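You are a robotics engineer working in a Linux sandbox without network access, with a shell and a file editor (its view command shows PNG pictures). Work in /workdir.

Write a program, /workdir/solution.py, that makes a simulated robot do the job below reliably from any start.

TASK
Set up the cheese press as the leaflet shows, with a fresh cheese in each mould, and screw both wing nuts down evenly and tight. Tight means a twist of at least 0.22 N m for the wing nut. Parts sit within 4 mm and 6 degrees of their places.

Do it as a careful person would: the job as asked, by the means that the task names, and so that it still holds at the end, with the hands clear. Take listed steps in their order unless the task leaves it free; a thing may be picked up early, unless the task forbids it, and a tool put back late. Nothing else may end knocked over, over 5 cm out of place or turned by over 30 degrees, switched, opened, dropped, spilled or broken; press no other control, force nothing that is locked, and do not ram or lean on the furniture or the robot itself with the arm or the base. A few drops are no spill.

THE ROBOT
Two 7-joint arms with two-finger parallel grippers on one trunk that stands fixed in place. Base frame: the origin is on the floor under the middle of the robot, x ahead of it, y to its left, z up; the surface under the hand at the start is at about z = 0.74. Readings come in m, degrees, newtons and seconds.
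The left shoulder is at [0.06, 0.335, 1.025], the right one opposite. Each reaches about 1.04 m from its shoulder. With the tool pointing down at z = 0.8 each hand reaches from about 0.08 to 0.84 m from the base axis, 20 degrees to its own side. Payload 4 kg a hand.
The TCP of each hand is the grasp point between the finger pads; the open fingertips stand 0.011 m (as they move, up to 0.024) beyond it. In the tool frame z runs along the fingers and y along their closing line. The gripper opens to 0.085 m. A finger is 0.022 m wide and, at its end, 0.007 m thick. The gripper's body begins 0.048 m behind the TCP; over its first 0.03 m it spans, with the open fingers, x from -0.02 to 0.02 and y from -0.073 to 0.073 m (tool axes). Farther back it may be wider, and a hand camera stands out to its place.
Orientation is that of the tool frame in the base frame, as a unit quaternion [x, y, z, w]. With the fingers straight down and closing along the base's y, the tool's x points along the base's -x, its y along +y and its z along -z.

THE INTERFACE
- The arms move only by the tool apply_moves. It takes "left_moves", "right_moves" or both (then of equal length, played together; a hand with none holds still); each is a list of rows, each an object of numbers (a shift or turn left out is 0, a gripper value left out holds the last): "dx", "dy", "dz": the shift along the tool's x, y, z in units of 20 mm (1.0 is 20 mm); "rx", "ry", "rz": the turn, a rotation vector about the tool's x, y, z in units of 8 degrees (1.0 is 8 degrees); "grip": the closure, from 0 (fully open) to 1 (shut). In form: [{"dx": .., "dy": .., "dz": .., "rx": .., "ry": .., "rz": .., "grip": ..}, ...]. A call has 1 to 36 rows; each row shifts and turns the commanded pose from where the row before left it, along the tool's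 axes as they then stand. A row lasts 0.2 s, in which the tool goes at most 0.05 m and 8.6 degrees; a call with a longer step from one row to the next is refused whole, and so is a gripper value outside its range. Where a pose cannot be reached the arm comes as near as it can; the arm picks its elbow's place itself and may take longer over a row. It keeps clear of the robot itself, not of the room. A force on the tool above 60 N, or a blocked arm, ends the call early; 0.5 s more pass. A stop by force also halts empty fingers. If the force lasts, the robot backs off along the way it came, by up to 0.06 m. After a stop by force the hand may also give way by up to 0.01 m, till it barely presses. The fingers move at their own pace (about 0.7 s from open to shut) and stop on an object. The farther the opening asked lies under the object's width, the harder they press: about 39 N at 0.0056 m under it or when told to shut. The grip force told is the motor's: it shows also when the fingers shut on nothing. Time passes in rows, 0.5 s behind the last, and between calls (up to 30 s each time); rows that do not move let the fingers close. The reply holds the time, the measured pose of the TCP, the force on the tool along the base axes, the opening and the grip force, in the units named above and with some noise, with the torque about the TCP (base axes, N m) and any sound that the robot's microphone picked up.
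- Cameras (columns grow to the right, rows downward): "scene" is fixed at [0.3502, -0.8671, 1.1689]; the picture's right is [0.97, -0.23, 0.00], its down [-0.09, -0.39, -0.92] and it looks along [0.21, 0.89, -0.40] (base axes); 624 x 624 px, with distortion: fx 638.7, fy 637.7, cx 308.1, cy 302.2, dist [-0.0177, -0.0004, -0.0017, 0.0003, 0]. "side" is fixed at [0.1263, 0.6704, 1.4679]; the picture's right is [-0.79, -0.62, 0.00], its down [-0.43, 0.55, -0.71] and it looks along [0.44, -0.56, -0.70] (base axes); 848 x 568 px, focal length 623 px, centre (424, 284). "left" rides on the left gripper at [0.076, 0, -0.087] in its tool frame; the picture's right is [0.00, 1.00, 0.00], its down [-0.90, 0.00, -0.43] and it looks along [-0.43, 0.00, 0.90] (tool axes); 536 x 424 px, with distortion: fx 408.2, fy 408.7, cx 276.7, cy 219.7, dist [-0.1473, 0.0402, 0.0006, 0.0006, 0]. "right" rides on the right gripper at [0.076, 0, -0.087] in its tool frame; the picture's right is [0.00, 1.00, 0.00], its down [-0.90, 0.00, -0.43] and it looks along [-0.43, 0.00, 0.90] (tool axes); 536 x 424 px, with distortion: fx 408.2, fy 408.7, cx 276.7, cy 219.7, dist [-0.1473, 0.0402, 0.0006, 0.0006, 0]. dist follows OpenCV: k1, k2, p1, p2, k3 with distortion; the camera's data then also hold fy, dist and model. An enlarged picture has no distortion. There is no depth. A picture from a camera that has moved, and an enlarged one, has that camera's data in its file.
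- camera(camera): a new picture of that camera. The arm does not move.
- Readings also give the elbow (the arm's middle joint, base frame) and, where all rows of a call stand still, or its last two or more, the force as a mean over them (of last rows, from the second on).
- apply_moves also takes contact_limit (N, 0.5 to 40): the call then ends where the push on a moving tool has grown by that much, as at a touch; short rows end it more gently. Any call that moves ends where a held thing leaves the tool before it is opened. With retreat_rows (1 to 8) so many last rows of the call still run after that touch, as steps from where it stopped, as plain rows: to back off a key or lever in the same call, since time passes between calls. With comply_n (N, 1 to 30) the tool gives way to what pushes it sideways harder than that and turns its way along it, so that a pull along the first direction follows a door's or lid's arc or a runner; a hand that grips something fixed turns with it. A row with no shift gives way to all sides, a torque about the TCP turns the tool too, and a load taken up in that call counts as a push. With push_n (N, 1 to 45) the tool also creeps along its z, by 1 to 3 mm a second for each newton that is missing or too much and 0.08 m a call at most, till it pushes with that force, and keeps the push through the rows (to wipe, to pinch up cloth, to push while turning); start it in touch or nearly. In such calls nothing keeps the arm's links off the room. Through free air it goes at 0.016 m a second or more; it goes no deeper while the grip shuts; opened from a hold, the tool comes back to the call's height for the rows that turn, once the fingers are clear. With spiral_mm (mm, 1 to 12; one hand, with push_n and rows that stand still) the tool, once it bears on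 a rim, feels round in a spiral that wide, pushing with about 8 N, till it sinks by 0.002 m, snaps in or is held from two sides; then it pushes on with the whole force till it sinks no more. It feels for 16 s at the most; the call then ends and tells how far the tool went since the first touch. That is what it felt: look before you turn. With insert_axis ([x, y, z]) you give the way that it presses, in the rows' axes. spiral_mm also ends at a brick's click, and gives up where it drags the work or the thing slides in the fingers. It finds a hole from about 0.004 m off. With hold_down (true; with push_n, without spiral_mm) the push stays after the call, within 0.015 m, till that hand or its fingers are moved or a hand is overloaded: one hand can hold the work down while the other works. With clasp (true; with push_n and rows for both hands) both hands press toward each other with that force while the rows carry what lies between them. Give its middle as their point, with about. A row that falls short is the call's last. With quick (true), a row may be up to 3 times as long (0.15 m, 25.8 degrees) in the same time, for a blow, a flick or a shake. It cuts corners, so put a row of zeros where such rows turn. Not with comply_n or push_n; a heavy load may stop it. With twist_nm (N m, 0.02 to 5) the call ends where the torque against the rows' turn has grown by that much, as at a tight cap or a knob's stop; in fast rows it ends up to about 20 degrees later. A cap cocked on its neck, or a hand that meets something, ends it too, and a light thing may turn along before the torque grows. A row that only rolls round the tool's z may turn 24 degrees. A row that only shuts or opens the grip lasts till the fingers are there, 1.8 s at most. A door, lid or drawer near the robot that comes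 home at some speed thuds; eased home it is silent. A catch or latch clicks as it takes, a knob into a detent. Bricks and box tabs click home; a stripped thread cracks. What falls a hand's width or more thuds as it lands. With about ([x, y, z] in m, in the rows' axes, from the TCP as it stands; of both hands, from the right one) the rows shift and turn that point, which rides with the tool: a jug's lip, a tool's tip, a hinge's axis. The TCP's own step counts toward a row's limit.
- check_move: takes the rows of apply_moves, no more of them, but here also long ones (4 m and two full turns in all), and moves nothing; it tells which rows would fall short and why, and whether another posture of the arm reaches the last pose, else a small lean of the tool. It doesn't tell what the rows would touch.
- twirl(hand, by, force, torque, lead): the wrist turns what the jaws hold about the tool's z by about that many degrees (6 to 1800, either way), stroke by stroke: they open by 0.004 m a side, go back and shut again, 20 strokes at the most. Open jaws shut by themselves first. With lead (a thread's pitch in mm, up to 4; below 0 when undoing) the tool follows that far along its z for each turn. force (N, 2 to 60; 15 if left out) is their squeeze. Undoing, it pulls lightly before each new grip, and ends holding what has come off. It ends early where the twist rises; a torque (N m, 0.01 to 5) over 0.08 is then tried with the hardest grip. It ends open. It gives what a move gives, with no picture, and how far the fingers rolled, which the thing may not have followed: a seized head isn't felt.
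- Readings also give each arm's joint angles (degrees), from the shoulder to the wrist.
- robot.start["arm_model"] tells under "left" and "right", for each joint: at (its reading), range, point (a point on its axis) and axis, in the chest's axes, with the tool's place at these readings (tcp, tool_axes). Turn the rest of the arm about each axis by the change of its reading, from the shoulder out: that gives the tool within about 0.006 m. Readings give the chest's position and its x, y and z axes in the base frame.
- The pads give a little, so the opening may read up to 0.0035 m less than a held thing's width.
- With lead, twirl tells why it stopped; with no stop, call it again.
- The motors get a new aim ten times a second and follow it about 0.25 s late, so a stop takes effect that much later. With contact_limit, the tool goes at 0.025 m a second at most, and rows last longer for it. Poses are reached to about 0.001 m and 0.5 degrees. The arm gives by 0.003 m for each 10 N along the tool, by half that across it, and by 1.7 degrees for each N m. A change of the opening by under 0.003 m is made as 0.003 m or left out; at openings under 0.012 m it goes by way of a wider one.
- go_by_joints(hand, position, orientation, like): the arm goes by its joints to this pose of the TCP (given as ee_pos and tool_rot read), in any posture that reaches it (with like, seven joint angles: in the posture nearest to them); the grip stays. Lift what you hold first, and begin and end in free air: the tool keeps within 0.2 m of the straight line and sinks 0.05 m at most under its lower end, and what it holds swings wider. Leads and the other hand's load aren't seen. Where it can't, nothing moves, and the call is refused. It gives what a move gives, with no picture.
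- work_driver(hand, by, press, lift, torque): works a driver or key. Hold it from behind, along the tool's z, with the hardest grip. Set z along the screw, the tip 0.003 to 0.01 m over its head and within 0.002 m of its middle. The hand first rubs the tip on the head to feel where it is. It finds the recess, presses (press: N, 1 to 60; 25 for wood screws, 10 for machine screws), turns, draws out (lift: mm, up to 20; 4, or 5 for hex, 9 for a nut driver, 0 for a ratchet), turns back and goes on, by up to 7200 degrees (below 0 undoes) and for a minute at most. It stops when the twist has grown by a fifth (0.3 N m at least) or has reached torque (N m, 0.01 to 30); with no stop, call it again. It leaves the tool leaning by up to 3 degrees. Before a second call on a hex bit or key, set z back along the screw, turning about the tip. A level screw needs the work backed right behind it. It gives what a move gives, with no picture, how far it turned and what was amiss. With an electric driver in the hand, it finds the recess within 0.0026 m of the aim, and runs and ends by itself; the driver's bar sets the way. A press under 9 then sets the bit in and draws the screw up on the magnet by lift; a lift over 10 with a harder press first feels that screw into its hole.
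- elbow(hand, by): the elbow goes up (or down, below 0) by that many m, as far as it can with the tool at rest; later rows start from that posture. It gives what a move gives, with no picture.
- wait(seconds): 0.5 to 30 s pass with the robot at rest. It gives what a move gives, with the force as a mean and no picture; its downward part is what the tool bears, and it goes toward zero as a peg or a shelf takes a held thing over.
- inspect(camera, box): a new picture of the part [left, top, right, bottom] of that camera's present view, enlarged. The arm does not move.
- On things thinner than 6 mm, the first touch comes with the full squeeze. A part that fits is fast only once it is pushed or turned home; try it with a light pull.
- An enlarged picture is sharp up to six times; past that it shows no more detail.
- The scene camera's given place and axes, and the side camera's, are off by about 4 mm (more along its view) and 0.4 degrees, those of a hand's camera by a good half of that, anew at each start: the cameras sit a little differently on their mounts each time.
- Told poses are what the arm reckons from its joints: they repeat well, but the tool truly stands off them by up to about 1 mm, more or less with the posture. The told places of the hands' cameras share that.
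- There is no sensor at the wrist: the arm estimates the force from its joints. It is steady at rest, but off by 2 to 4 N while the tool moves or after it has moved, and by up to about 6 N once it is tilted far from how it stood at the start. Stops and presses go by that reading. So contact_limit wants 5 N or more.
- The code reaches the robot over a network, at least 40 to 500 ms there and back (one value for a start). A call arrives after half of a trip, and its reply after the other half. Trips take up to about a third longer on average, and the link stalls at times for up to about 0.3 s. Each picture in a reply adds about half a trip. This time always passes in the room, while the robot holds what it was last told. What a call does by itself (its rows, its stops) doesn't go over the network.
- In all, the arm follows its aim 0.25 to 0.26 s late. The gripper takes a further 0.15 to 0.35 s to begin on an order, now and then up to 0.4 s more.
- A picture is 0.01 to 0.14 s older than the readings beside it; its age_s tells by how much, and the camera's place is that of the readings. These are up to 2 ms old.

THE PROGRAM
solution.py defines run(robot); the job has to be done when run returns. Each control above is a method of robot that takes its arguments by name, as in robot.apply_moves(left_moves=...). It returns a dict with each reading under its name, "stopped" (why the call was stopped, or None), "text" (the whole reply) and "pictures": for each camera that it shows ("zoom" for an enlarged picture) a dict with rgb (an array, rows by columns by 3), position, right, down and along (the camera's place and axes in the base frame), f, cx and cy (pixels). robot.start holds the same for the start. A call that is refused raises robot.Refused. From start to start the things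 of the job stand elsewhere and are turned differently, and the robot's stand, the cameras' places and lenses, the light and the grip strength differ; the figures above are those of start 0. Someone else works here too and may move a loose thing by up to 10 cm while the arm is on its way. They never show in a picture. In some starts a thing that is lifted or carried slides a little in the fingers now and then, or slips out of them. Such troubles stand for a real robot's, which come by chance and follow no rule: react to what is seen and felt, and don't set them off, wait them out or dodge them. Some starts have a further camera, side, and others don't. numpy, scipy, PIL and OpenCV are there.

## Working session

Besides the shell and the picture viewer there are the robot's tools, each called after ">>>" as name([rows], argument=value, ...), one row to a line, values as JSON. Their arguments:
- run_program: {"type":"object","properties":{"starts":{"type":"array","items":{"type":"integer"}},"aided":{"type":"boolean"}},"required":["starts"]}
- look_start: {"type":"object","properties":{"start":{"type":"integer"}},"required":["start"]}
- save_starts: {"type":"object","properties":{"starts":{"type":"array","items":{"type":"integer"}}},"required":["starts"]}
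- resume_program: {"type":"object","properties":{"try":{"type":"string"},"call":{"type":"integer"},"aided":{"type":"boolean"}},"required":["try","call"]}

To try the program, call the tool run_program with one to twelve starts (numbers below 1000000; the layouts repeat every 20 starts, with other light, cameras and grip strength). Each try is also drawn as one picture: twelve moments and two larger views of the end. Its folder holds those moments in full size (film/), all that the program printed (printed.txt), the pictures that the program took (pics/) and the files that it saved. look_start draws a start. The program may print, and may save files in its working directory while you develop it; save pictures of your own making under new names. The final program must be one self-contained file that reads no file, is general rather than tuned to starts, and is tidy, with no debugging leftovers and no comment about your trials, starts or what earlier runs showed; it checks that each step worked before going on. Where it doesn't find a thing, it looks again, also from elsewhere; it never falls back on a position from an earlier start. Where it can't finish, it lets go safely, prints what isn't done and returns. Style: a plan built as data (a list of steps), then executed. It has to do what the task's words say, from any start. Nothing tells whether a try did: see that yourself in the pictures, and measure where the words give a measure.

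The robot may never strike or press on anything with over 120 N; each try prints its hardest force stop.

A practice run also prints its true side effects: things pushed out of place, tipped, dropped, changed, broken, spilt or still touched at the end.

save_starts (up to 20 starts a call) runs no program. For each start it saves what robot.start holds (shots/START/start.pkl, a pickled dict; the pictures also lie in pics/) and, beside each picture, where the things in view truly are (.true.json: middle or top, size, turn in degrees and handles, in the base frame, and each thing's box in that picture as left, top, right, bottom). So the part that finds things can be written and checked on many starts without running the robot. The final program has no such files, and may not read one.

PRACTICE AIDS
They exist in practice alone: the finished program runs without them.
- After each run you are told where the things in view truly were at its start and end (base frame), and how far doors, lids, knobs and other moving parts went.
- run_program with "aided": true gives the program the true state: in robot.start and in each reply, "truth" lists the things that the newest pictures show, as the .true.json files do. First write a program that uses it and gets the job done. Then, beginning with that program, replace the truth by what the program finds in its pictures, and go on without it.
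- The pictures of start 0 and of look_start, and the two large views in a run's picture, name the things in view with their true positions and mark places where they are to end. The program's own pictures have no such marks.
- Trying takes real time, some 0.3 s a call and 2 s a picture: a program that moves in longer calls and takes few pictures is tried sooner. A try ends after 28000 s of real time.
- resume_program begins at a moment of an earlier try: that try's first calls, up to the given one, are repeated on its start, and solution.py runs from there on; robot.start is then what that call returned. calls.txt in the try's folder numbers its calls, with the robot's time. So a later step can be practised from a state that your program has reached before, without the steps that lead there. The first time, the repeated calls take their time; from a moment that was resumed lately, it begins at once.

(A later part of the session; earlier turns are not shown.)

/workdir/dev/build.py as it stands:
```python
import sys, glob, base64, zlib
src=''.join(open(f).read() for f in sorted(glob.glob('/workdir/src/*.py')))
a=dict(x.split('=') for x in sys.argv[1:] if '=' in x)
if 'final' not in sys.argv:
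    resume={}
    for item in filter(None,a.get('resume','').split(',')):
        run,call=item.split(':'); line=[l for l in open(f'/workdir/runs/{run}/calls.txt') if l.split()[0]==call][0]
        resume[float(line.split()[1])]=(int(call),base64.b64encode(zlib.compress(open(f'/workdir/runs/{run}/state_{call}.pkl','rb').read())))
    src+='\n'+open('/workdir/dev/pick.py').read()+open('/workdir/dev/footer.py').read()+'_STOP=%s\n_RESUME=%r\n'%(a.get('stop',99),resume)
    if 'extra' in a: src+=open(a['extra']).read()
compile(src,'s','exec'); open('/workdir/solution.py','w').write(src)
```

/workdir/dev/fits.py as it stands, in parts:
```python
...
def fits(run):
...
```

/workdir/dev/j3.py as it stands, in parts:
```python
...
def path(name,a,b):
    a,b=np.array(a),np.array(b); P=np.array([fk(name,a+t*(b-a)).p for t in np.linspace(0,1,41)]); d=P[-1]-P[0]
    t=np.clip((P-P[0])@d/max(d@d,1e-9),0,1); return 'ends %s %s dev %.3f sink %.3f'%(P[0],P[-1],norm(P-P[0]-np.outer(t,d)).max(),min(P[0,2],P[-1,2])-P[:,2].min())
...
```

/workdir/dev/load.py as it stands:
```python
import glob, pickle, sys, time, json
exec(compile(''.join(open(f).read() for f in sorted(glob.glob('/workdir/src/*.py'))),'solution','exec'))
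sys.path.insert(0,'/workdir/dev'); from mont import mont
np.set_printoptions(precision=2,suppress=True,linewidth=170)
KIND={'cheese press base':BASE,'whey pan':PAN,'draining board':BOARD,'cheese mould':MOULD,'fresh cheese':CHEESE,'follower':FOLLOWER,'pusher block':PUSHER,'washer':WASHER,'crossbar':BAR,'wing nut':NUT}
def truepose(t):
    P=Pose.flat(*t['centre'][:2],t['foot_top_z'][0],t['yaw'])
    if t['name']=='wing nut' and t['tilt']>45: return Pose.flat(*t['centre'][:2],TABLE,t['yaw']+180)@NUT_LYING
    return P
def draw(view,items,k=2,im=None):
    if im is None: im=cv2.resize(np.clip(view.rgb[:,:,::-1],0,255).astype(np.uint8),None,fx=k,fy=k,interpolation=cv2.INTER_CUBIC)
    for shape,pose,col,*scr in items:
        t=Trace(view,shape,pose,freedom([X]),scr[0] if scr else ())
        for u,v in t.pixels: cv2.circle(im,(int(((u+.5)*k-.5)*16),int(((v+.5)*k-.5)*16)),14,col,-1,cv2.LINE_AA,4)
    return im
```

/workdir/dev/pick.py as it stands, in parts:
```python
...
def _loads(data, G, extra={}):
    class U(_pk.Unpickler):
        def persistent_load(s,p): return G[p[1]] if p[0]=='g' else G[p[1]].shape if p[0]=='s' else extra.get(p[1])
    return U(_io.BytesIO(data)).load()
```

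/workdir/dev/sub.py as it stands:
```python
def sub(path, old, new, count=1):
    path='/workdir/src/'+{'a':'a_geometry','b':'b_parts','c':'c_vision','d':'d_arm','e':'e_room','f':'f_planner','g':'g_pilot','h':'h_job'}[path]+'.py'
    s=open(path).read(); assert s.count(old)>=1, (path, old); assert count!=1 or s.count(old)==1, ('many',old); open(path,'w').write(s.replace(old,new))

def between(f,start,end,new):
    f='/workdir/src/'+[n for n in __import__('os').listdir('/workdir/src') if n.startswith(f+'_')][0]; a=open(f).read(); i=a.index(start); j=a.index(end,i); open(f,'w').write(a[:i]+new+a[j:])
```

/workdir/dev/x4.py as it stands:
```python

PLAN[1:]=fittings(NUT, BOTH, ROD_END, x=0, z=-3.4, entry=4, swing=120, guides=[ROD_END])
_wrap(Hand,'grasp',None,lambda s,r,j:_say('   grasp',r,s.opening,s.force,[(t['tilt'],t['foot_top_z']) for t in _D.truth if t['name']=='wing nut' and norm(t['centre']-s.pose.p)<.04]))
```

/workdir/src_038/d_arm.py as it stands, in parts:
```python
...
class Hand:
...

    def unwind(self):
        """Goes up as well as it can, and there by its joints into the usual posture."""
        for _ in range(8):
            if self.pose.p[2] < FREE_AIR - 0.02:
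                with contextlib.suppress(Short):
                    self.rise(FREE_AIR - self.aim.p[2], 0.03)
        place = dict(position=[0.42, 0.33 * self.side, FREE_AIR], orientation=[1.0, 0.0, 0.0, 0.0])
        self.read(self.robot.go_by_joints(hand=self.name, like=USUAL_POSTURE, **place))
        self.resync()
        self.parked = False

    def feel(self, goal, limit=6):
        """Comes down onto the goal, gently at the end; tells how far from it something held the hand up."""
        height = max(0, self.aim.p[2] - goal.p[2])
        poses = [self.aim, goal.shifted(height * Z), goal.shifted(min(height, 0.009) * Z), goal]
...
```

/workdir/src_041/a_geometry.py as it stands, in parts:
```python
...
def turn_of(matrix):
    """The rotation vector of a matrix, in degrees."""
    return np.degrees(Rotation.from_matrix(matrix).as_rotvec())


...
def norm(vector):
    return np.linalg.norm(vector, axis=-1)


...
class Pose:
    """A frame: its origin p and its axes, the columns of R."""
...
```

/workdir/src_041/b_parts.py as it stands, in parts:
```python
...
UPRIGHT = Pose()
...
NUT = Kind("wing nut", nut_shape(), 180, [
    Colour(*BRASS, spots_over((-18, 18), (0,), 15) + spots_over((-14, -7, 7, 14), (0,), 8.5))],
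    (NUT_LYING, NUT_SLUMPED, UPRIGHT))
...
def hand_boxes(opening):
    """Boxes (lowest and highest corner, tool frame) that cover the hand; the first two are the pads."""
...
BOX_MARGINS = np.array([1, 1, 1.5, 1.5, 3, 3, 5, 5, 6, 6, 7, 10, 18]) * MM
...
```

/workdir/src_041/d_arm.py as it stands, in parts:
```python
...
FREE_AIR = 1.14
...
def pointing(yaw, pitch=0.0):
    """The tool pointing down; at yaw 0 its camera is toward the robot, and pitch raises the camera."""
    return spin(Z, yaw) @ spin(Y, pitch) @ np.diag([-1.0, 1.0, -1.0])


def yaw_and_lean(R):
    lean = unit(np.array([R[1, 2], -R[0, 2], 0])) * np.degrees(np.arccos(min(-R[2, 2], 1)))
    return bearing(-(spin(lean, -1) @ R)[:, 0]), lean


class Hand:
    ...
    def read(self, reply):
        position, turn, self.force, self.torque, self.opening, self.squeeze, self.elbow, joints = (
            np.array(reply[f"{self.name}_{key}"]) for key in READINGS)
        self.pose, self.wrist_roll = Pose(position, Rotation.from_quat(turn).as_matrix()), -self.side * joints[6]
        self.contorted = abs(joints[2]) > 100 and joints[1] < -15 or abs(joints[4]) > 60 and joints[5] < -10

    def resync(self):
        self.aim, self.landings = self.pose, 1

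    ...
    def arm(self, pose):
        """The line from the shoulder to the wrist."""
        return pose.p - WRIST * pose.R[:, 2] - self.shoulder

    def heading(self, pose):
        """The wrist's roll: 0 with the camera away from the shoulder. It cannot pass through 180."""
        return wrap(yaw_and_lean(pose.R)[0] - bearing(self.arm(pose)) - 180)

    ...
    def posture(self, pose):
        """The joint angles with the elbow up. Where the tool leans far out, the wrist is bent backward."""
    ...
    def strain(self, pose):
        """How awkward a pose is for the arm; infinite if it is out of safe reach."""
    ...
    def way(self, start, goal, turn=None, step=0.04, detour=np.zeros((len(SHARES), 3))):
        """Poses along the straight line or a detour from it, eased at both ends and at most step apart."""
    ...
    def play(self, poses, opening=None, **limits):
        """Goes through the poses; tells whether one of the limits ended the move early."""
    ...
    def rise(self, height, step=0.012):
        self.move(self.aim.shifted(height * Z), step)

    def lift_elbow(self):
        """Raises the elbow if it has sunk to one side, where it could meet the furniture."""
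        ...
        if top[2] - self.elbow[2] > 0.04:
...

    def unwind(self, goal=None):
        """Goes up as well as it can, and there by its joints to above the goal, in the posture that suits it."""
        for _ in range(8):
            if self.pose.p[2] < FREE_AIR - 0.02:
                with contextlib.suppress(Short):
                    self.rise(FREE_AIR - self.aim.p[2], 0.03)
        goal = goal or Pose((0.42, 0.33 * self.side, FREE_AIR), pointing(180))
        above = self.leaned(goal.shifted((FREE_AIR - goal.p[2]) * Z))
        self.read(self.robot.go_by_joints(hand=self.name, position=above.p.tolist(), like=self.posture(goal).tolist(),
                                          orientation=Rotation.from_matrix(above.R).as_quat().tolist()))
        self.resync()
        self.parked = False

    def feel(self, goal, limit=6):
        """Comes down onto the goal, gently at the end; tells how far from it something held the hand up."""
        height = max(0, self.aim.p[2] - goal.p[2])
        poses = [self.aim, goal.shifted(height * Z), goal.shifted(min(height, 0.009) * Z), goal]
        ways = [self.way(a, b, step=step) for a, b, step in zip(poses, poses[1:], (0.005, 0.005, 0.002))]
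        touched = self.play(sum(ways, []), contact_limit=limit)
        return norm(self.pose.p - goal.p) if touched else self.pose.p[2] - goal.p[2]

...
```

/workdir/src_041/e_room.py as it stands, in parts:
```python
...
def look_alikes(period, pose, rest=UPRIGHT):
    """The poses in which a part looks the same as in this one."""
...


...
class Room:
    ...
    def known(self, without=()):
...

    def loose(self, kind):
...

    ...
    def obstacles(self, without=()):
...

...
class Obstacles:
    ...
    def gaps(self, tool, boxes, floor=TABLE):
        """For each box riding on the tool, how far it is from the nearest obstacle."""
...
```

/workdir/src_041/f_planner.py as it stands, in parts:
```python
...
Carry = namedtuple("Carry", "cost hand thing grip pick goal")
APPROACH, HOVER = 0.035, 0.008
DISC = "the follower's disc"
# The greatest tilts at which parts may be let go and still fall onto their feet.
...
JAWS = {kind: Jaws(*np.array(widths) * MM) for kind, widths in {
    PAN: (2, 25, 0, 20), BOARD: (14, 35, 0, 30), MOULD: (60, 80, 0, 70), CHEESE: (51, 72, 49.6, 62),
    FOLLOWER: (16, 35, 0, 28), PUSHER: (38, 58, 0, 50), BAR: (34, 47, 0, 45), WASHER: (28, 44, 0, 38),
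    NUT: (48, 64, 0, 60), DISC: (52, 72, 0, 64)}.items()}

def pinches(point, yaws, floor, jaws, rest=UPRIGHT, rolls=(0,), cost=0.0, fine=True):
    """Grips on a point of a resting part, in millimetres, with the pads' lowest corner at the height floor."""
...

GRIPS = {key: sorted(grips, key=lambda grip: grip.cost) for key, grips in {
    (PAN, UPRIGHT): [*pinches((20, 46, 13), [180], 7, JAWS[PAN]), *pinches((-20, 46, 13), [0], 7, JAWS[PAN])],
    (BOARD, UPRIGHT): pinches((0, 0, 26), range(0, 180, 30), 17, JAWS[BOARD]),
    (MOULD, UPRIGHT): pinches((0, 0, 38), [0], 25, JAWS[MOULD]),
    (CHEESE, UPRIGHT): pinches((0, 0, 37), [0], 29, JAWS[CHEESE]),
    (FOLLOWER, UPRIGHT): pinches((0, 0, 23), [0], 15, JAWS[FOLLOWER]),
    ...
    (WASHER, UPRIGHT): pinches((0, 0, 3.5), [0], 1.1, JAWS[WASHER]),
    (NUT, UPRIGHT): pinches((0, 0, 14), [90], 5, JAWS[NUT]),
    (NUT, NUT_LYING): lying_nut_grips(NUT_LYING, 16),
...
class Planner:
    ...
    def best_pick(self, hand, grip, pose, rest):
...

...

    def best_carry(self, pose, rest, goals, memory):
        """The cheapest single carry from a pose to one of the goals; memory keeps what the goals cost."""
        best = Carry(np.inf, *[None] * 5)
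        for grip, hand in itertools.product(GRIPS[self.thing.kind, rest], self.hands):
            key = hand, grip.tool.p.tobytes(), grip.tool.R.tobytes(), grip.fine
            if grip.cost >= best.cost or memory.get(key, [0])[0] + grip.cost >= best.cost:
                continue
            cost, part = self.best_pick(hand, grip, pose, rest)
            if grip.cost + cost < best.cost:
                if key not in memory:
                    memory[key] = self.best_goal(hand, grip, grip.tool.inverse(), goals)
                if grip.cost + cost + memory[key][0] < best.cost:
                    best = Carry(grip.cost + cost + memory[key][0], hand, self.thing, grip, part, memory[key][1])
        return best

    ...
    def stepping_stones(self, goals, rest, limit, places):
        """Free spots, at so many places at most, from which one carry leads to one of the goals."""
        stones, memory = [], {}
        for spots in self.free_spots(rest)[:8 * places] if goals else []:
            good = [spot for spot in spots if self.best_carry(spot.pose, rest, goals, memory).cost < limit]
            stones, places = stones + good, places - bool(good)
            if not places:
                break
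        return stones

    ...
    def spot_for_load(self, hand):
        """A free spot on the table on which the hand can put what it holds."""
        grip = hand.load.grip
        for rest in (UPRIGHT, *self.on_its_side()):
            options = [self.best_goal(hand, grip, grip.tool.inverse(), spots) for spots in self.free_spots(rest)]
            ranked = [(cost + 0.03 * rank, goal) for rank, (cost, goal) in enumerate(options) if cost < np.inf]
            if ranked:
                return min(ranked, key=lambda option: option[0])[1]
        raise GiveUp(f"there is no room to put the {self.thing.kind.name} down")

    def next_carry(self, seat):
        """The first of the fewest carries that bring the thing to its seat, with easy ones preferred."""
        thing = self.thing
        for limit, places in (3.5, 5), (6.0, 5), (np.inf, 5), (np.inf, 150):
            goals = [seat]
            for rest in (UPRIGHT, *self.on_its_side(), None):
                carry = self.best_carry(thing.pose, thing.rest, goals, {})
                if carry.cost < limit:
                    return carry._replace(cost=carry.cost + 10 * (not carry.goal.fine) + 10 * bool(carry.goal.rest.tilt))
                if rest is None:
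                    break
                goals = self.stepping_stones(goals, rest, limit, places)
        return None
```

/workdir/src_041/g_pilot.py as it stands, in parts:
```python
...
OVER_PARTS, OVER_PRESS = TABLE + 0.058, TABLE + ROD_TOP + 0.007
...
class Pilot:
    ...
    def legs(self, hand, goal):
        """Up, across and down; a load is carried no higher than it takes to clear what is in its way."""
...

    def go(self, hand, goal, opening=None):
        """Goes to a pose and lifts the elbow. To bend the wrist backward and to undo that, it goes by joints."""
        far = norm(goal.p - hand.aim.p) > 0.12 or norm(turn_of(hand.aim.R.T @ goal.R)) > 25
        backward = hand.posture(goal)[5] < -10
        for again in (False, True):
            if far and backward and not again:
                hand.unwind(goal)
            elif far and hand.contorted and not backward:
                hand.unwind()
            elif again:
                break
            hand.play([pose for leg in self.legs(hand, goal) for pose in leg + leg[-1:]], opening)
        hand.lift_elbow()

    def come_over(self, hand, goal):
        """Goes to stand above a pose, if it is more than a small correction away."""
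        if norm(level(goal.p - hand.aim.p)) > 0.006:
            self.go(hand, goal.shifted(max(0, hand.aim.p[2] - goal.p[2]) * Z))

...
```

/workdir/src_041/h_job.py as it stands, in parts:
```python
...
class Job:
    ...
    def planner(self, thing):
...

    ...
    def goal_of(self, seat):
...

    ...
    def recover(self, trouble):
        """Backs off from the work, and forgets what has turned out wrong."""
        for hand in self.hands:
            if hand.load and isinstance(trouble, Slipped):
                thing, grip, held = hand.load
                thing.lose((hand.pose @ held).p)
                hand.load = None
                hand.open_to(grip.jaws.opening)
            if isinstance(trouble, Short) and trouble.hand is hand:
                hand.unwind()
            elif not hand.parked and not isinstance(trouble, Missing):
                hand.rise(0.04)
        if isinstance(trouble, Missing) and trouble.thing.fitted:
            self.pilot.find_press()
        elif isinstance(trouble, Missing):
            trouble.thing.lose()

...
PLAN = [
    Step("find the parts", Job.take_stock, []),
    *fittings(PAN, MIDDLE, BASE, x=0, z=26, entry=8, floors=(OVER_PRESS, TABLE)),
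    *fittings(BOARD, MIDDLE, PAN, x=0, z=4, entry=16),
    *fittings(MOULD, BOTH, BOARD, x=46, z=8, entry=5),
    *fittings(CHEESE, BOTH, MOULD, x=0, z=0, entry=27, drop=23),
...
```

```bash
cd /workdir; grep -v "REFUSED\|TROUBLE Refused" runs/041_start82/log.txt | sed -n '/DONE 13/,$p' | cut -c1-210; ls runs/041_start82/*.pkl; cat runs/041_start82/printed.txt | tail -5 | cut -c1-300
```

```text
270 588s DONE 13 fit the left washer cpu 108
270 588s  pick wing nut right cost 12.3 (290 -334 764) yaw 170 lean 40 -> (330 89 763) yaw -90 lean 51 table
272 594s    #79 locate wing nut q 0.70 seen 0.65 doubt 0.32 dist 147 moved (2.9 -2.0 0.0) (-1.1 0.2 0.5) err(1.6 0.8 -0.0) dyaw 0.6 tilt 90.0/90
272 594s    #79 locate wing nut q 0.35 seen 0.66 doubt 0.23 dist 144 moved (1.5 -3.0 0.0) (-0.0 -0.0 5.4) err(0.1 0.6 -1.7) dyaw 5.5 tilt 119.5/90
272 594s    replan 0.0644 0.0
272 594s  pick wing nut right cost 11.5 (293 -336 764) yaw 171 lean 40 -> (307 -3 769) yaw -60 lean 22 table
274 597s    #80 locate wing nut q 0.70 seen 0.64 doubt 0.32 dist 147 moved (0.1 0.1 0.0) (-1.4 0.2 0.3) err(1.7 0.9 -0.0) dyaw 0.9 tilt 90.0/90
274 597s    #80 locate wing nut q 0.36 seen 0.66 doubt 0.24 dist 143 moved (0.1 -0.3 0.0) (-0.0 0.0 0.7) err(1.6 0.6 -1.7) dyaw 1.4 tilt 119.5/90
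276 603s    feel off (0.0 0.2 -0.7) rot (0.2 0.2 -0.0) F [-1.8 -1.1  2.1]
279 608s    held 0.0481 23.8
280 611s    stop stopped in row 9 (right hand): the held thing left the tool F [-0.5, 0.2, -0.7] Tz 0.07
280 611s TROUBLE Slipped the wing nut slipped out of the fingers
289 627s  stray 3 wing nut truly (370 -190 751) tilt 0 | 0.59 e2 t0 | 0.34 e16 t119 | 0.32 e42 t119 cpu 19
293 658s  stray 2 wing nut truly (370 -190 751) tilt 0 | 0.47 e1 t0a | 0.25 e16 t119a | 0.25 e20 t90 cpu 7
293 658s    #85 examine wing nut q 0.62 seen 1.37 doubt 0.28 dist 188 moved (-0.0 -0.0 -0.0) (-0.0 0.0 0.0) err(-0.0 0.6 -1.2) dyaw 0.0 tilt 0.2/0
293 658s    #85 examine wing nut q 0.63 seen 1.37 doubt 0.28 dist 188 moved (0.0 0.0 -0.0) (0.1 -0.0 0.0) err(-0.0 0.6 -1.2) dyaw 0.0 tilt 0.3/0
293 658s  pick wing nut right cost 13.1 (400 -417 762) yaw 132 lean 0 -> (330 97 766) yaw -90 lean 62 table
295 675s    #86 locate wing nut q 0.58 seen 0.66 doubt 0.53 dist 188 moved (1.3 -1.2 0.0) (1.2 -1.3 -0.7) err(1.0 -0.3 -0.0) dyaw -0.7 tilt 90.0/90
295 675s    #86 locate wing nut q 0.50 seen 0.46 doubt 0.25 dist 184 moved (0.1 0.5 0.0) (0.0 -0.0 -1.7) err(-0.4 1.4 -1.7) dyaw -1.7 tilt 119.5/90
296 680s    feel off (1.3 -0.0 0.6) rot (-0.2 0.2 0.1) F [ 2.1 -1.7  0.6]
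299 685s    held 0.0475 23.6
316 718s    #87 check_hold wing nut q 0.79 seen 0.60 doubt 0.58 dist 141 moved (-0.5 -1.3 -2.3) (-4.7 -0.8 2.6) err(0.1 0.0 -0.4) dyaw -0.2 tilt 27.8/28
316 718s    #87 check_hold wing nut q 0.83 seen 0.61 doubt 0.72 dist 141 moved (0.1 -1.4 -3.5) (-4.4 -1.6 3.1) err(0.5 -0.1 -1.6) dyaw 0.2 tilt 27.0/28
316 718s    #87 check_hold wing nut q 0.82 seen 0.60 doubt 0.70 dist 142 moved (-2.3 -1.4 -3.4) (-4.4 -1.5 3.1) err(0.7 -0.1 -2.0) dyaw 0.3 tilt 27.1/28
317 724s    feel off (0.5 -0.4 0.5) rot (-0.1 -0.1 0.2) F [-1.6 -2.1  1.8]
319 727s  pick wing nut left cost 0.4 (531 200 766) yaw -180 lean 0 -> (460 -148 921) yaw -171 lean 0 fine
322 744s    #88 locate wing nut q 0.74 seen 0.65 doubt 0.15 dist 182 moved (-5.9 -3.5 0.0) (0.0 0.0 5.8) err(-0.4 0.0 0.5) dyaw 0.1 tilt 0.0/0
324 750s    feel off (-0.1 -0.2 1.2) rot (-0.2 -0.1 0.2) F [-0.7 -0.1  2.9]
327 755s    held 0.0481 23.6
329 761s    #89 check_hold wing nut q 0.77 seen 0.61 doubt 0.53 dist 136 moved (-0.8 1.3 -0.4) (5.1 1.3 -0.3) err(-1.3 -0.6 -2.0) dyaw 0.1 tilt 5.1/5
329 761s    #89 check_hold wing nut q 0.77 seen 0.61 doubt 0.69 dist 136 moved (-0.9 1.2 -0.5) (5.0 1.6 -0.2) err(-1.4 -0.7 -2.0) dyaw 0.1 tilt 5.1/5
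329 761s    #89 check_hold wing nut q 0.77 seen 0.62 doubt 0.68 dist 137 moved (-1.0 1.2 0.8) (5.0 1.5 -0.2) err(-1.5 -0.7 -2.2) dyaw 0.2 tilt 5.1/5
329 761s    #89 locate washer q 0.78 seen 0.83 doubt 0.14 dist 145 moved (1.6 -2.8 0.0) (0.0 0.0 0.0) err(0.2 -0.3 -0.0) tilt 0.0/0
329 761s    #89 locate rod q 0.70 seen 1.51 doubt 0.23 dist 132 moved (0.1 1.1 0.0) (0.0 0.0 0.0) err(0.1 -0.7 -0.0)
331 766s    feel off (0.3 -0.3 1.7) rot (-0.2 -0.1 0.0) F [-1.8 -0.9  7.6]
332 766s    #90 check_hold wing nut q 0.73 seen 0.61 doubt 0.56 dist 137 moved (-0.4 -0.0 -0.2) (0.1 0.7 -0.5) err(-1.0 -0.6 -0.5) dyaw -0.0 tilt 0.6/0
332 766s    #90 check_hold wing nut q 0.74 seen 0.61 doubt 0.75 dist 137 moved (-0.6 -0.1 -0.4) (0.1 1.1 -0.6) err(-1.2 -0.7 -0.8) dyaw -0.1 tilt 1.0/0
332 766s    #90 check_hold wing nut q 0.74 seen 0.62 doubt 0.69 dist 137 moved (-1.7 1.2 0.1) (5.0 2.2 -0.8) err(-1.5 -0.7 -1.1) dyaw 0.0 tilt 0.8/0
337 776s DONE 14 fit the right wing nut cpu 160
runs/041_start82/fits.pkl
runs/041_start82/state_120.pkl
runs/041_start82/state_136.pkl
runs/041_start82/state_150.pkl
runs/041_start82/state_182.pkl
runs/041_start82/state_203.pkl
runs/041_start82/state_222.pkl
runs/041_start82/state_239.pkl
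runs/041_start82/state_255.pkl
runs/041_start82/state_270.pkl
runs/041_start82/state_29.pkl
runs/041_start82/state_337.pkl
runs/041_start82/state_47.pkl
runs/041_start82/state_66.pkl
runs/041_start82/state_82.pkl
runs/041_start82/state_98.pkl
runs/041_start82/stray_158.pkl
runs/041_start82/stray_162.pkl
runs/041_start82/stray_289.pkl
runs/041_start82/stray_293.pkl
fit the right wing nut: it found no way there; nothing moved
fit the right wing nut: it found no way there; nothing moved
fit the right wing nut: it found no way there; nothing moved
fit the right wing nut: it found no way there; nothing moved
Giving up: no hand can get at the wing nut. Not done: fit the left wing nut; run the right wing nut down; run the left wing nut down; draw both nuts snug; tighten both nuts; take the hands away
```

```bash
cd /workdir; cat > dev/p4.py <<'E'
exec(open('/workdir/dev/fits.py').read())
class R: pass
i,job=_loads(open(sys.argv[1],'rb').read(),globals(),{'robot':R()}); seat=PLAN[i].details[0]
room=job.room; thing=[t for t in room.loose(seat.kind) if t.pose][0]; print(thing.pose.p,thing.pose.yaw,thing.pose.tilt,thing.rest.tilt,thing.awry,[k for k,v in globals().items() if v is thing.rest],room.sides,'base',room.base.pose.p,room.base.pose.yaw)
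print('near',[(t.kind.name,(t.pose.p*1000).round(0).tolist()) for t in room.known([thing]) if norm(t.pose.p-thing.pose.p)<.2])
pl=job.planner(thing)
for g in GRIPS[thing.kind,thing.rest][:40]:
  for part in look_alikes(thing.kind.period,thing.pose,thing.rest):
    h=job.hands[1]; t=part@g.tool
    print('w %.0f'%(g.jaws.width*1000),'yaw %.0f'%yaw_and_lean(t.R)[0],'lean',yaw_and_lean(t.R)[1].round(0),'reach %.3f'%(norm(h.arm(t))),'head %.0f'%h.heading(t),'strain %.1f'%h.strain(t),'gap',((pl.obstacles.gaps(t,hand_boxes(g.jaws.opening))-BOX_MARGINS)*1000).round(0),'pick %.1f'%pl.best_pick(h,g,thing.pose,thing.rest)[0])
t=time.time(); c=pl.next_carry(job.goal_of(seat)); print(c and (c.cost,c.goal.pose.p,c.goal.pose.tilt),time.time()-t)
E
python dev/p4.py runs/041_start82/state_337.pkl; cat src/b_parts.py; ls runs/041_start82/film | tail -3
```

```text
[ 0.37 -0.19  0.74] 40.01158755414986 0.0 0.0 False ['UPRIGHT'] (np.float64(-0.5261814583141291), np.float64(0.41149472266830955)) base [ 0.48 -0.04  0.74] 83.50226733462269
near [('base', [475.0, -36.0, 740.0]), ('whey pan', [474.0, -35.0, 766.0]), ('draining board', [475.0, -37.0, 770.0]), ('cheese', [470.0, -83.0, 778.0]), ('follower', [470.0, -83.0, 822.0]), ('washer', [462.0, -148.0, 884.0]), ('wing nut', [463.0, -149.0, 895.0]), ('mould', [470.0, -82.0, 778.0]), ('pusher block', [471.0, -80.0, 834.0]), ('washer rest', [516.0, -262.0, 740.0])]
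w 48 yaw 130 lean [ 0. -0.  0.] reach 0.346 head -75 strain 0.2 gap [ 7. -3. 14. -3. 44. 17. 40.  3. 24. 51. 45. 12. 18.] pick inf
w 48 yaw -50 lean [ 0. -0.  0.] reach 0.346 head 105 strain 0.4 gap [-3.  7. -3. 14. 17. 44.  3. 40. 24. 44. 52. 12. 18.] pick inf
w 48 yaw 130 lean [-8. -6.  0.] reach 0.336 head -85 strain 0.3 gap [ 7. -3. 14. -3. 42. 14. 40. 11. 24. 57. 45. 15. 18.] pick inf
w 48 yaw -50 lean [8. 6. 0.] reach 0.364 head 113 strain 0.3 gap [-3.  7. -3. 14. 14. 42. -5. 40. 24. 44. 45. 12. 18.] pick inf
w 48 yaw 130 lean [8. 6. 0.] reach 0.364 head -67 strain 0.0 gap [ 7. -3. 14. -3. 42. 14. 40. -5. 24. 44. 45. 12. 18.] pick inf
w 48 yaw -50 lean [-8. -6.  0.] reach 0.336 head 95 strain 0.4 gap [-3.  7. -3. 14. 14. 42. 11. 40. 24. 44. 58. 15. 18.] pick inf
w 48 yaw 130 lean [-15. -13.   0.] reach 0.334 head -94 strain 0.4 gap [ 7. -3. 14. -3. 39. 10. 40. 15. 25. 57. 45. 24. 18.] pick inf
w 48 yaw -50 lean [15. 13.  0.] reach 0.388 head 121 strain 0.4 gap [-3.  7. -3. 14. 10. 39. -6. 39. 24. 44. 45. 12. 18.] pick inf
w 48 yaw 130 lean [-23. -19.   0.] reach 0.340 head -103 strain 0.4 gap [ 7. -3. 14. -3. 35.  6. 40. 15. 34. 57. 45. 28. 32.] pick inf
w 48 yaw -50 lean [23. 19.  0.] reach 0.416 head 127 strain 0.5 gap [-3.  7. -3. 14.  6. 35. -1. 39. 24. 48. 45. 12. 22.] pick inf
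w 48 yaw 130 lean [15. 13.  0.] reach 0.388 head -59 strain 0.0 gap [ 7. -3. 14. -3. 39. 10. 39. -6. 24. 44. 36. 12. 18.] pick inf
w 48 yaw -50 lean [-15. -13.   0.] reach 0.334 head 86 strain 0.4 gap [-3.  7. -3. 14. 10. 39. 15. 40. 25. 44. 58. 24. 18.] pick inf
w 48 yaw 130 lean [23. 19.  0.] reach 0.416 head -53 strain 0.0 gap [ 7. -3. 14. -3. 35.  6. 39. -1. 24. 44. 24. 12. 22.] pick inf
w 48 yaw -50 lean [-23. -19.   0.] reach 0.340 head 77 strain 0.3 gap [-3.  7. -3. 14.  6. 35. 15. 40. 34. 44. 43. 28. 32.] pick inf
None 8.182222843170166


# --------------------------------------------------------------------------------------- parts

STACK, ROD = 0.046, 0.115
RODS = np.outer((-1, 1), ROD * X)
ROD_TOP = 0.158
WING = [(7.5, 2), (18, 5), (24, 14), (23, 22), (16, 23), (7.5, 11.6)]
THREAD_PITCH = 0.00125


def base_shape():
    shape = Shape(5).block(290, 136, 0, 26)
    shape.spacing = 2.5
    for at in itertools.product((-55, 55), (-54, 54)):
        shape.block(28, 10, 24, 34, 0.7, at)
    for side in (-1, 1):
        shape.block(10, 36, 24, 34, 0.7, (side * 97.5, 0))
        shape.drum(7, 26, 33, top=0, foot=0, side=0, at=(side * 115, 0))
        shape.drum(4, 33, 157, top=0, foot=0, side=0.6, at=(side * 115, 0)).ring(3, 158, 1.0, (side * 115, 0))
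    return shape


def pan_shape():
    shape = Shape(4).prism(rectangle(182, 94), 1, 3, top=0, foot=0.3)
    for side in (-1, 1):
        shape.prism(rectangle(182, 2, (0, side * 46)), 3, 19, top=0, foot=0)
        shape.prism(rectangle(2, 90, (side * 90, 0)), 3, 19, top=0, foot=0)
    return shape.loop(rectangle(182, 94), 19).loop(rectangle(178, 90), 19, 0.6).loop(rectangle(178, 90), 3, 0.6)


def board_shape():
    shape = Shape(3.5).prism(rectangle(173, 85), 0, 8)
    for x in (-46, 46):
        shape.drum(35, 8, 13, top=0.8, foot=0.4, side=0, bore=32, at=(x, 0))
        shape.ring(32, 13, 0.8, (x, 0)).ring(32, 8, 0.4, (x, 0))
    return shape.drum(7, 8, 35, top=0.5, foot=0.3, side=0.5).ring(6, 36, 0.5)


def bar_shape():
    shape = Shape(4).prism(rectangle(276, 34), 0, 20)
    shape.spacing = 1.3
    return shape.hole(5.2, 20, (-115, 0)).hole(5.2, 20, (115, 0))


def nut_shape():
    shape = Shape(1.3).drum(9, 0, 10.6, bore=4.2, foot=0.7).ring(4.2, 10.6)
    for side in (-1, 1):
        shape.prism(np.array(WING) * (side, 1), -2, 2, top=1, foot=1, pose=Pose(R=spin(X, 90)))
    return shape


def rest_shape():
    shape = Shape(2.5).block(92, 44, 0, 8)
    for x in (-25, 25):
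        shape.drum(8.5, 8, 17, top=0, foot=0, side=0, at=(x, 0)).drum(3, 17, 22, top=0.6, foot=0, side=0, at=(x, 0))
    return shape


def leaflet_shape():
    shape = Shape(7).line((-210, 0, 1), (210, 0, 1))
    card = Pose(R=spin(X, 63))
    shape.prism(rectangle(420, 297, (0, 148.5)), -2, 0, top=0, foot=0, pose=card)
    for x in (-210, 210):
        shape.line((x, 0, 0), (x, 297, 0), 1.0, card)
    return shape


# How a part's frame sits over the table in the ways that it may rest. A nut may lie on its hub with
# its wings level, or have rolled onto one wing tip, or have slumped onto both.
UPRIGHT = Pose()
ON_POST = Pose((0, 0, 0.017))
NUT_LYING = Pose((0, -0.011, 0.009), spin(X, -90))
NUT_ROLLED = Pose(NUT_LYING.p, NUT_LYING.R)
NUT_SLUMPED = Pose((0, -0.0096, 0.013), spin(X, -119.5))

# A colour is brightness, red over green and green over blue, in logs and relative to the table.
Colour = namedtuple("Colour", "mean spread spots")


class Kind:
    """A sort of thing. Its period is the turn after which it looks the same, or 0 if it is round; its rests
    are how it is laid out, and its tumbles how else it may lie after a fall."""

    def __init__(self, name, shape, period, colours=(), rests=(UPRIGHT,), tilts=()):
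        self.name, self.shape, self.period, self.colours, self.rests = name, shape, period, colours, rests
        self.tumbles = [self.tipped(tilt) for tilt in tilts]

    def tipped(self, tilt):
        R = spin(X, -tilt)
        return Pose((0, -(R @ self.shape.middle)[1], -(self.shape.skin @ R[2]).min()), R)


def spots_round(radius, z, at=(0, 0)):
    return [(at[0] + radius * np.cos(a), at[1] + radius * np.sin(a), z) for a in np.arange(8) * np.pi / 4]


def spots_over(xs, ys, z):
    return list(itertools.product(xs, ys, [z]))


ORANGE = (0.14, 0.135, 0.16), (0.25, 0.06, 0.11)
DARK_WOOD = (-0.45, 0.19, 0.0), (0.3, 0.1, 0.17)
BLACK = (-1.9, 0.35, 0.1), (0.6, 0.4, 0.5)
WHITE = (0.6, -0.2, -0.28), (0.45, 0.1, 0.12)
BRASS = (-0.25, 0.13, 1.2), (0.95, 0.17, 0.58)
BARE_TABLE = (-0.1, 0.02, 0.02), (0.4, 0.09, 0.1)

BASE = Kind("base", base_shape(), 180, [
    Colour(*ORANGE, spots_over((-130, -80, -30, 30, 80, 130), (-55, -30, 30, 55), 26)),
    Colour(*DARK_WOOD, spots_over((-55, 55), (-54, 54), 34) + spots_over((-97.5, 97.5), (0,), 34))])
PAN = Kind("whey pan", pan_shape(), 180, [
    Colour((0.4, -0.15, -0.27), (0.6, 0.17, 0.15), spots_over((-75, -40, 0, 40, 75), (-30, 0, 30), 4))])
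BOARD = Kind("draining board", board_shape(), 180, [
    Colour((0.48, -0.02, 0.01), (0.25, 0.07, 0.09), spots_over((-78, -46, -18, 18, 46, 78), (-35, -5, 5, 35), 8))])
MOULD = Kind("mould", Shape(2.5).drum(30, 0, 50, bore=27.6).ring(27.6, 50).ring(27.6, 0, 0.4), 0, [
    Colour((0.5, -0.2, -0.28), (0.55, 0.12, 0.15), spots_round(27.5, 50))], tilts=(30, 60, 90))
CHEESE = Kind("cheese", Shape(2.5).drum(25.5, 2, 42, top=0.6).drum(23, 42, 44, foot=0, side=0), 0, [
    Colour((0.7, -0.13, 0.04), (0.25, 0.08, 0.11), spots_round(17, 44) + spots_round(7, 44))], tilts=(30, 60, 90))
FOLLOWER = Kind("follower", Shape(2).drum(26, 0, 12).drum(8, 12, 29, top=0.5).ring(6, 31), 0, [
    Colour((0.42, 0.0, 0.05), (0.2, 0.05, 0.08), spots_round(19, 12)), Colour(*BARE_TABLE, spots_round(36, 0))],
    tilts=(30, 60, 90, 112, 135, 160))
PUSHER = Kind("pusher block", Shape(2).drum(19, 0, 30, bore=9.5).ring(9.5, 30), 0, [
    Colour(*DARK_WOOD, spots_round(14, 30)), Colour(*BLACK, spots_round(3, 30)), Colour(*BARE_TABLE, spots_round(34, 0))],
    tilts=(30, 60, 90))
BAR = Kind("crossbar", bar_shape(), 180, [
    Colour(*ORANGE, spots_over((-130, -90, -45, 0, 45, 90, 130), (-9, 9), 20)),
    Colour((-1.2, 0.3, 0.3), (0.8, 0.4, 0.5), spots_over((-115, 115), (0,), 20))], tilts=(90,))
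WASHER = Kind("washer", Shape(1.3).drum(14, 0, 4, bore=4.5).ring(4.5, 4), 0, [
    Colour((0.4, -0.16, -0.26), (0.65, 0.17, 0.14), spots_round(9, 4))], (ON_POST, UPRIGHT), (30, 60))
NUT = Kind("wing nut", nut_shape(), 180, [
    Colour(*BRASS, spots_over((-18, 18), (0,), 15) + spots_over((-14, -7, 7, 14), (0,), 8.5))],
    (NUT_LYING, NUT_SLUMPED, UPRIGHT))
REST = Kind("washer rest", rest_shape(), 180)
LEAFLET = Kind("leaflet", leaflet_shape(), 360, [
    Colour(*WHITE, spots_over(range(-200, 201, 25), (6,), 4)),
    Colour(*BARE_TABLE, spots_over((-225, 225), (5, 10), 4) + spots_over((-150, -50, 50, 150), (-10,), 4))])
ROD_END = Kind("rod", Shape(0.8).drum(4, -28, -1, top=0.3, foot=0, side=0.5).ring(3, 0), 0)


# ------------------------------------------------------------------------------- the hand's body

FULL_OPENING = 0.0853
PAD_HALF = 0.011
WRIST = 0.3094


def fingertip(opening):
    """How far the fingertips stand beyond the TCP."""
    return np.sqrt(0.057 ** 2 - max(opening / 2 - 0.0063, 0) ** 2) - 0.033


def hand_boxes(opening):
    """Boxes (lowest and highest corner, tool frame) that cover the hand; the first two are the pads."""
    half, tip = opening / 2, fingertip(opening)
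    fingers = [((-PAD_HALF, half, tip - 0.0375), (PAD_HALF, half + 0.007, tip)),
               ((-0.008, half + 0.007, tip - 0.041), (0.008, half + 0.0135, tip - 0.007)),
               ((-0.019, half, -0.048), (0.019, half + 0.029, tip - 0.039)),
               ((-0.019, 0.0, -0.1), (0.019, 0.063 + 0.26 * half, -0.045))]
    boxes = []
    for low, high in fingers:
        boxes += [(low, high), ((low[0], -high[1], low[2]), (high[0], -low[1], high[2]))]
    return np.array(boxes + [((-0.038, -0.038, -0.135), (0.038, 0.038, -0.078)),
                             ((-0.054, -0.018, -0.125), (-0.03, 0.018, -0.081)),
                             ((0.03, -0.016, -0.12), (0.099, 0.016, -0.082)),
                             ((-0.046, -0.046, -0.172), (0.078, 0.046, -0.133)),
                             ((-0.048, -0.048, -0.35), (0.048, 0.048, -0.17))])


BOX_MARGINS = np.array([1, 1, 1.5, 1.5, 3, 3, 5, 5, 6, 6, 7, 10, 18]) * MM


def finger_shape(opening):
    """The fingers as they block the hand camera's view."""
    shape = Shape(1)
    for low, high in hand_boxes(opening)[:8]:
        outline = rectangle(*(high - low + 0.0016)[:2], (high + low)[:2] / 2)
        shape.solids.append(Prism(outline, low[2], high[2] + 0.0008, Pose()))
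    return shape


def pad_strips(opening):
    """The light strips on the pads' sides that face the camera."""
    shape, half, tip = Shape(1.2), opening / MM / 2, fingertip(opening) / MM
    for side in (-1, 1):
        inner, outer = side * (half + 1.4), side * (half + 6.5)
        outline = (inner, 3.2), (outer, 3.2), (outer, 37.2), (inner, 37.2)
        corners = [(11.2, y, tip - back) for y, back in outline]
        for a, b, weight in zip(corners, np.roll(corners, -1, 0), (4, 1, 4, 1)):
            shape.line(a, b, weight)
    return shape
09_504s.png
10_627s.png
11_786s.png
```

View /workdir/runs/041_start82/film/11_786s.png

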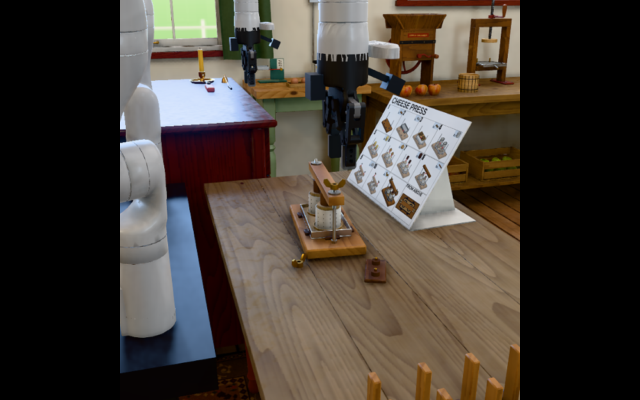

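```bash
cd /workdir; cat > /tmp/ed.py <<'E'
import sys; sys.path.insert(0,'/workdir/dev')
from sub import *
between('d','    def unwind(self, goal=None):','    def feel(self, goal','''    def unwind(self):
        """Goes up as well as it can, and there by its joints into an easy posture if the robot finds a way."""
        for _ in range(8):
            if self.pose.p[2] < FREE_AIR - 0.02:
                with contextlib.suppress(Short):
                    self.rise(FREE_AIR - self.aim.p[2], 0.03)
        easy = Pose((0.42, 0.33 * self.side, FREE_AIR), pointing(180))
        with contextlib.suppress(self.robot.Refused):
            self.read(self.robot.go_by_joints(hand=self.name, position=easy.p.tolist(), like=self.posture(easy).tolist(),
                                              orientation=Rotation.from_matrix(easy.R).as_quat().tolist()))
        self.resync()
        self.parked = False

''')
between('g','    def go(self, hand, goal','    def come_over(','''    def follow(self, hand, goal, opening):
        """Goes to a pose with the elbow kept up; where the tool leans far, it halts on the way to lift it."""
        poses = [pose for leg in self.legs(hand, goal) for pose in leg + leg[-1:]]
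        stretch = 9 if max(goal.R[2, 2], hand.aim.R[2, 2]) > -0.82 else len(poses)
        for first in range(0, len(poses), stretch):
            hand.play(poses[first:first + stretch], opening)
            hand.lift_elbow()

    def go(self, hand, goal, opening=None):
        """Goes to a pose; an empty hand whose arm gets wound up on the way unwinds it and goes there anew."""
        far = norm(goal.p - hand.aim.p) > 0.12 or norm(turn_of(hand.aim.R.T @ goal.R)) > 25
        self.follow(hand, goal, opening)
        if far and hand.contorted and not hand.load and hand.posture(goal)[5] > 25:
            hand.unwind()
            self.follow(hand, goal, opening)

''')
sub('h','''            elif not hand.parked and not isinstance(trouble, Missing):
                hand.rise(0.04)''','''            elif hand.aim.p[2] < OVER_PRESS + 0.1 and not isinstance(trouble, Missing):
                hand.rise(0.04)''')
sub('f','''    (NUT, UPRIGHT): pinches((0, 0, 14), [90], 5, JAWS[NUT]),''','''    (NUT, UPRIGHT): [*pinches((0, 0, 14), [90], 5, JAWS[NUT]), *pinches((0, 0, 6), [0], 1.5, JAWS[HUB], fine=False)],''')
sub('f','''DISC = "the follower's disc"''','''DISC, HUB = "the follower's disc", "the wing nut's hub"''')
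sub('f','''DISC: (52, 72, 0, 64)}''','''DISC: (52, 72, 0, 64), HUB: (18, 32, 0, 28)}''')
sub('f','''GRIPS = {key: sorted(grips, key=lambda grip: grip.cost) for key, grips in {''','''def ranked(grips):
    """The grips from the easiest on, and once more with the fingers barely open, for where it is cramped."""
    grips = list(grips)
    narrow = [grip._replace(jaws=grip.jaws._replace(opening=max(grip.jaws.width + 0.007, 0.014)), cost=grip.cost + 4)
              for grip in grips]
    return sorted(grips + narrow, key=lambda grip: grip.cost)


GRIPS = {key: ranked(grips) for key, grips in {''')
sub('f','''            ranked = [(cost + 0.03 * rank, goal) for rank, (cost, goal) in enumerate(options) if cost < np.inf]
            if ranked:
                return min(ranked, key=lambda option: option[0])[1]''','''            options = [(cost + 0.03 * rank, goal) for rank, (cost, goal) in enumerate(options) if cost < np.inf]
            if options:
                return min(options, key=lambda option: option[0])[1]''')
sub('f','''    def best_carry(self, pose, rest, goals, memory):
        """The cheapest single carry from a pose to one of the goals; memory keeps what the goals cost."""
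        best = Carry(np.inf, *[None] * 5)''','''    def best_carry(self, pose, rest, goals, limit, memory):
        """The cheapest single carry from a pose to one of the goals; memory keeps what the goals cost."""
        best = Carry(limit, *[None] * 5)''')
sub('f','''self.best_carry(spot.pose, rest, goals, memory).cost < limit]''','''self.best_carry(spot.pose, rest, goals, limit, memory).cost < limit]''')
sub('f','''self.best_carry(thing.pose, thing.rest, goals, {})''','''self.best_carry(thing.pose, thing.rest, goals, limit, {})''')
E
python /tmp/ed.py; python dev/p4.py runs/041_start82/state_337.pkl | tail -3; nproc; (for i in 0 1 2 3; do python dev/p1.py $(seq $i 4 19) > /tmp/p1_$i.txt 2>&1 & done; wait; cat /tmp/p1_?.txt | sed 's/pan.*was/was/' | cut -c1-250)
```

```text
w 48 yaw 130 lean [23. 19.  0.] reach 0.416 head -53 strain 0.0 gap [ 5. -4. 12. -4. 33.  5. 39. -1. 24. 44. 24. 12. 22.] pick inf
w 48 yaw -50 lean [-23. -19.   0.] reach 0.340 head 77 strain 0.3 gap [-4.  5. -5. 12.  6. 33. 16. 40. 34. 44. 43. 28. 32.] pick inf
(np.float64(11.419179284149353), array([ 0.31, -0.  ,  0.74]), np.float64(0.0)) 0.4781920909881592
2
0 12s wasR:1.5/10^6(21) nutR~:1.4/50^67(30) nutR:0.1^5(13) nutR~:2.5^108(22) nutL:0.1^4(24)
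4 18s wasL:0.7^8(20) nutR~:2.0/40[6s]^3(16) nutR:0.2[4s]^5(16) nutR~:2.0/10^3(13) nutL~:2.6^0(15) nutL:0.1^0(24)
8 16s wasR:0.7^2(18) nutR~:1.4/40[4s]^11(18) nutR:0.1^4(14) nutR~:2.1[4s]^2(14) nutL~:2.6^0(15) nutL:0.1^0(21)
12 10s wasR:1.1/10^3(17) nutR~:1.0/50^19(28) nutR:0.1^4(13) nutR~:2.4/20^13(18) nutL:0.2^3(22)
16 11s wasR:0.8^2(19) nutR~:1.0/50^134(24) nutR:0.1^3(14) nutR~:2.1^2(16) nutR~:3.1^0(18) nutL:0.1^3(24)
1 15s wasL:0.8^9(22) nutR~:2.8^14(28) nutR:0.2[4s]^4(12) nutR~:3.5^23(37) nutL:0.1^3(24)
5 17s wasR:0.9^2(17) nutR~:2.5/30[5s]^13(21) nutR:0.1^3(13) nutR~:2.1/20[4s]^3(12) nutL~:2.6^0(15) nutL:0.1^0(21)
9 10s wasR:0.7^8(17) nutR~:1.4/40^8(17) nutR:0.1^3(13) nutR~:2.0/50^19(31) nutL:0.2^2(22)
13 11s wasL:1.3/10^6(18) nutR~:2.1/30^22(14) nutR:0.1^1(13) nutR~:2.5/20^14(20) nutL:0.2^3(24)
17 9s wasR:0.9^9(22) nutR~:1.5/40^31(23) nutR:0.1^5(12) nutR~:1.5/40^10(18) nutL:0.1^2(17)
2 12s wasR:0.7^10(18) nutR~:1.5/40^39(23) nutR:0.1^5(12) nutR~:3.1^98(25) nutL:0.1^5(22)
6 14s wasL:0.8^7(17) nutR~:1.9/40[4s]^13(27) nutR:0.1^5(16) nutR~:2.4/30^14(26) nutL:0.1^0(22)
10 22s wasL:0.9^9(20) nutR~:1.4/40[6s]^55(16) nutR:0.1[4s]^4(13) nutR~:2.0/10[6s]^57(17) nutL~:2.8^0(12) nutL:0.2^2(25)
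14 13s wasR:1.2/10^3(16) nutR~:2.3/20[3s]^8(13) nutR:0.1^3(13) nutR~:2.4/20^114(20) nutR~:2.5^0(18) nutL:0.1^2(22)
18 6s wasR:1.9/20^4(18) nutR~:0.9/50^14(17) nutR:1.6/20^5(17) nutR~:2.5^14(23) nutL:0.1^2(24)
3 11s wasL:1.3/10^6(19) nutR~:0.9/50[3s]^89(22) nutR:0.1^3(13) nutR~:0.9/50^92(20) nutL:0.3^2(28)
7 12s wasL:1.2/10^5(15) nutR~:1.2/50^19(28) nutR:1.2/20^3(13) nutR~:3.0^15(36) nutL:0.1^3(24)
11 17s wasL:0.9^10(20) nutR~:2.9[5s]^19(35) nutR:0.1^4(12) nutR~:1.9[3s]^2(15) nutR~:2.8^4(28) nutL:0.1^4(20)
15 10s wasR:1.2/10^0(20) nutR~:1.0/50^36(17) nutR:0.1^5(13) nutR~:1.4/40^6(16) nutL:0.2^2(12)
19 9s wasL:0.9^8(20) nutR~:2.0/40^13(22) nutR:0.1^3(12) nutR~:3.3^16(40) nutL:0.1^2(19)
```

```bash
cd /workdir; sed -n '/def go(self/,/def come_over/p' src_038/g_pilot.py; grep -n "contorted" src_038/*.py
```

```text
    def go(self, hand, goal, opening=None):
        """Goes to a pose; once more if the wrist has flipped over on the way, as it may after a flat lean."""
        for again in (False, True):
            if hand.wrist_flipped:
                hand.unwind()
            elif again:
                break
            hand.play([pose for leg in self.legs(hand, goal) for pose in leg + leg[-1:]], opening)

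    def come_over(self, hand, goal):
```

```bash
cd /workdir; cat > /tmp/ed.py <<'E'
import sys; sys.path.insert(0,'/workdir/dev')
from sub import *
between('g','    def go(self, hand, goal','    def come_over(','''    def go(self, hand, goal, opening=None):
        """Goes to a pose. An empty hand whose arm is wound up, before the way or after it, unwinds it first."""
        far = norm(goal.p - hand.aim.p) > 0.12 or norm(turn_of(hand.aim.R.T @ goal.R)) > 25
        for again in (False, True):
            if far and hand.contorted and not hand.load and hand.posture(goal)[5] > 25:
                hand.unwind()
            elif again:
                break
            self.follow(hand, goal, opening)

''')
E
python /tmp/ed.py; for s in 61 68 69 70 74 79 80 82; do grep "DONE 13" runs/041_start$s/log.txt | sed "s/^/$s /"; done; cat dev/pick.py
```

```text
61 274 565s DONE 13 fit the left washer cpu 90
68 255 515s DONE 13 fit the left washer cpu 79
69 274 632s DONE 13 fit the left washer cpu 145
70 269 625s DONE 13 fit the left washer cpu 93
74 317 722s DONE 13 fit the left washer cpu 148
79 250 489s DONE 13 fit the left washer cpu 76
80 289 688s DONE 13 fit the left washer cpu 158
82 270 588s DONE 13 fit the left washer cpu 108
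import pickle as _pk, io as _io
def _dumps(obj, G, extra={}):
    ids={id(v):('g',k) for k,v in G.items() if not k.startswith('_') and (isinstance(v,type) or type(v).__name__ in('Kind','Pose')) and (k.isupper() or isinstance(v,type))}
    ids.update({id(v.shape):('s',k) for k,v in G.items() if type(v).__name__=='Kind' and k.isupper()}); ids.update({id(v):('x',k) for k,v in extra.items()})
    class P(_pk.Pickler):
        def persistent_id(s,o): return ids.get(id(o))
    f=_io.BytesIO(); P(f).dump(obj); return f.getvalue()
def _loads(data, G, extra={}):
    class U(_pk.Unpickler):
        def persistent_load(s,p): return G[p[1]] if p[0]=='g' else G[p[1]].shape if p[0]=='s' else extra.get(p[1])
    return U(_io.BytesIO(data)).load()
```

```bash
cd /workdir
python dev/build.py extra=dev/x4.py; wc -l solution.py
```

```text
2220 solution.py
```

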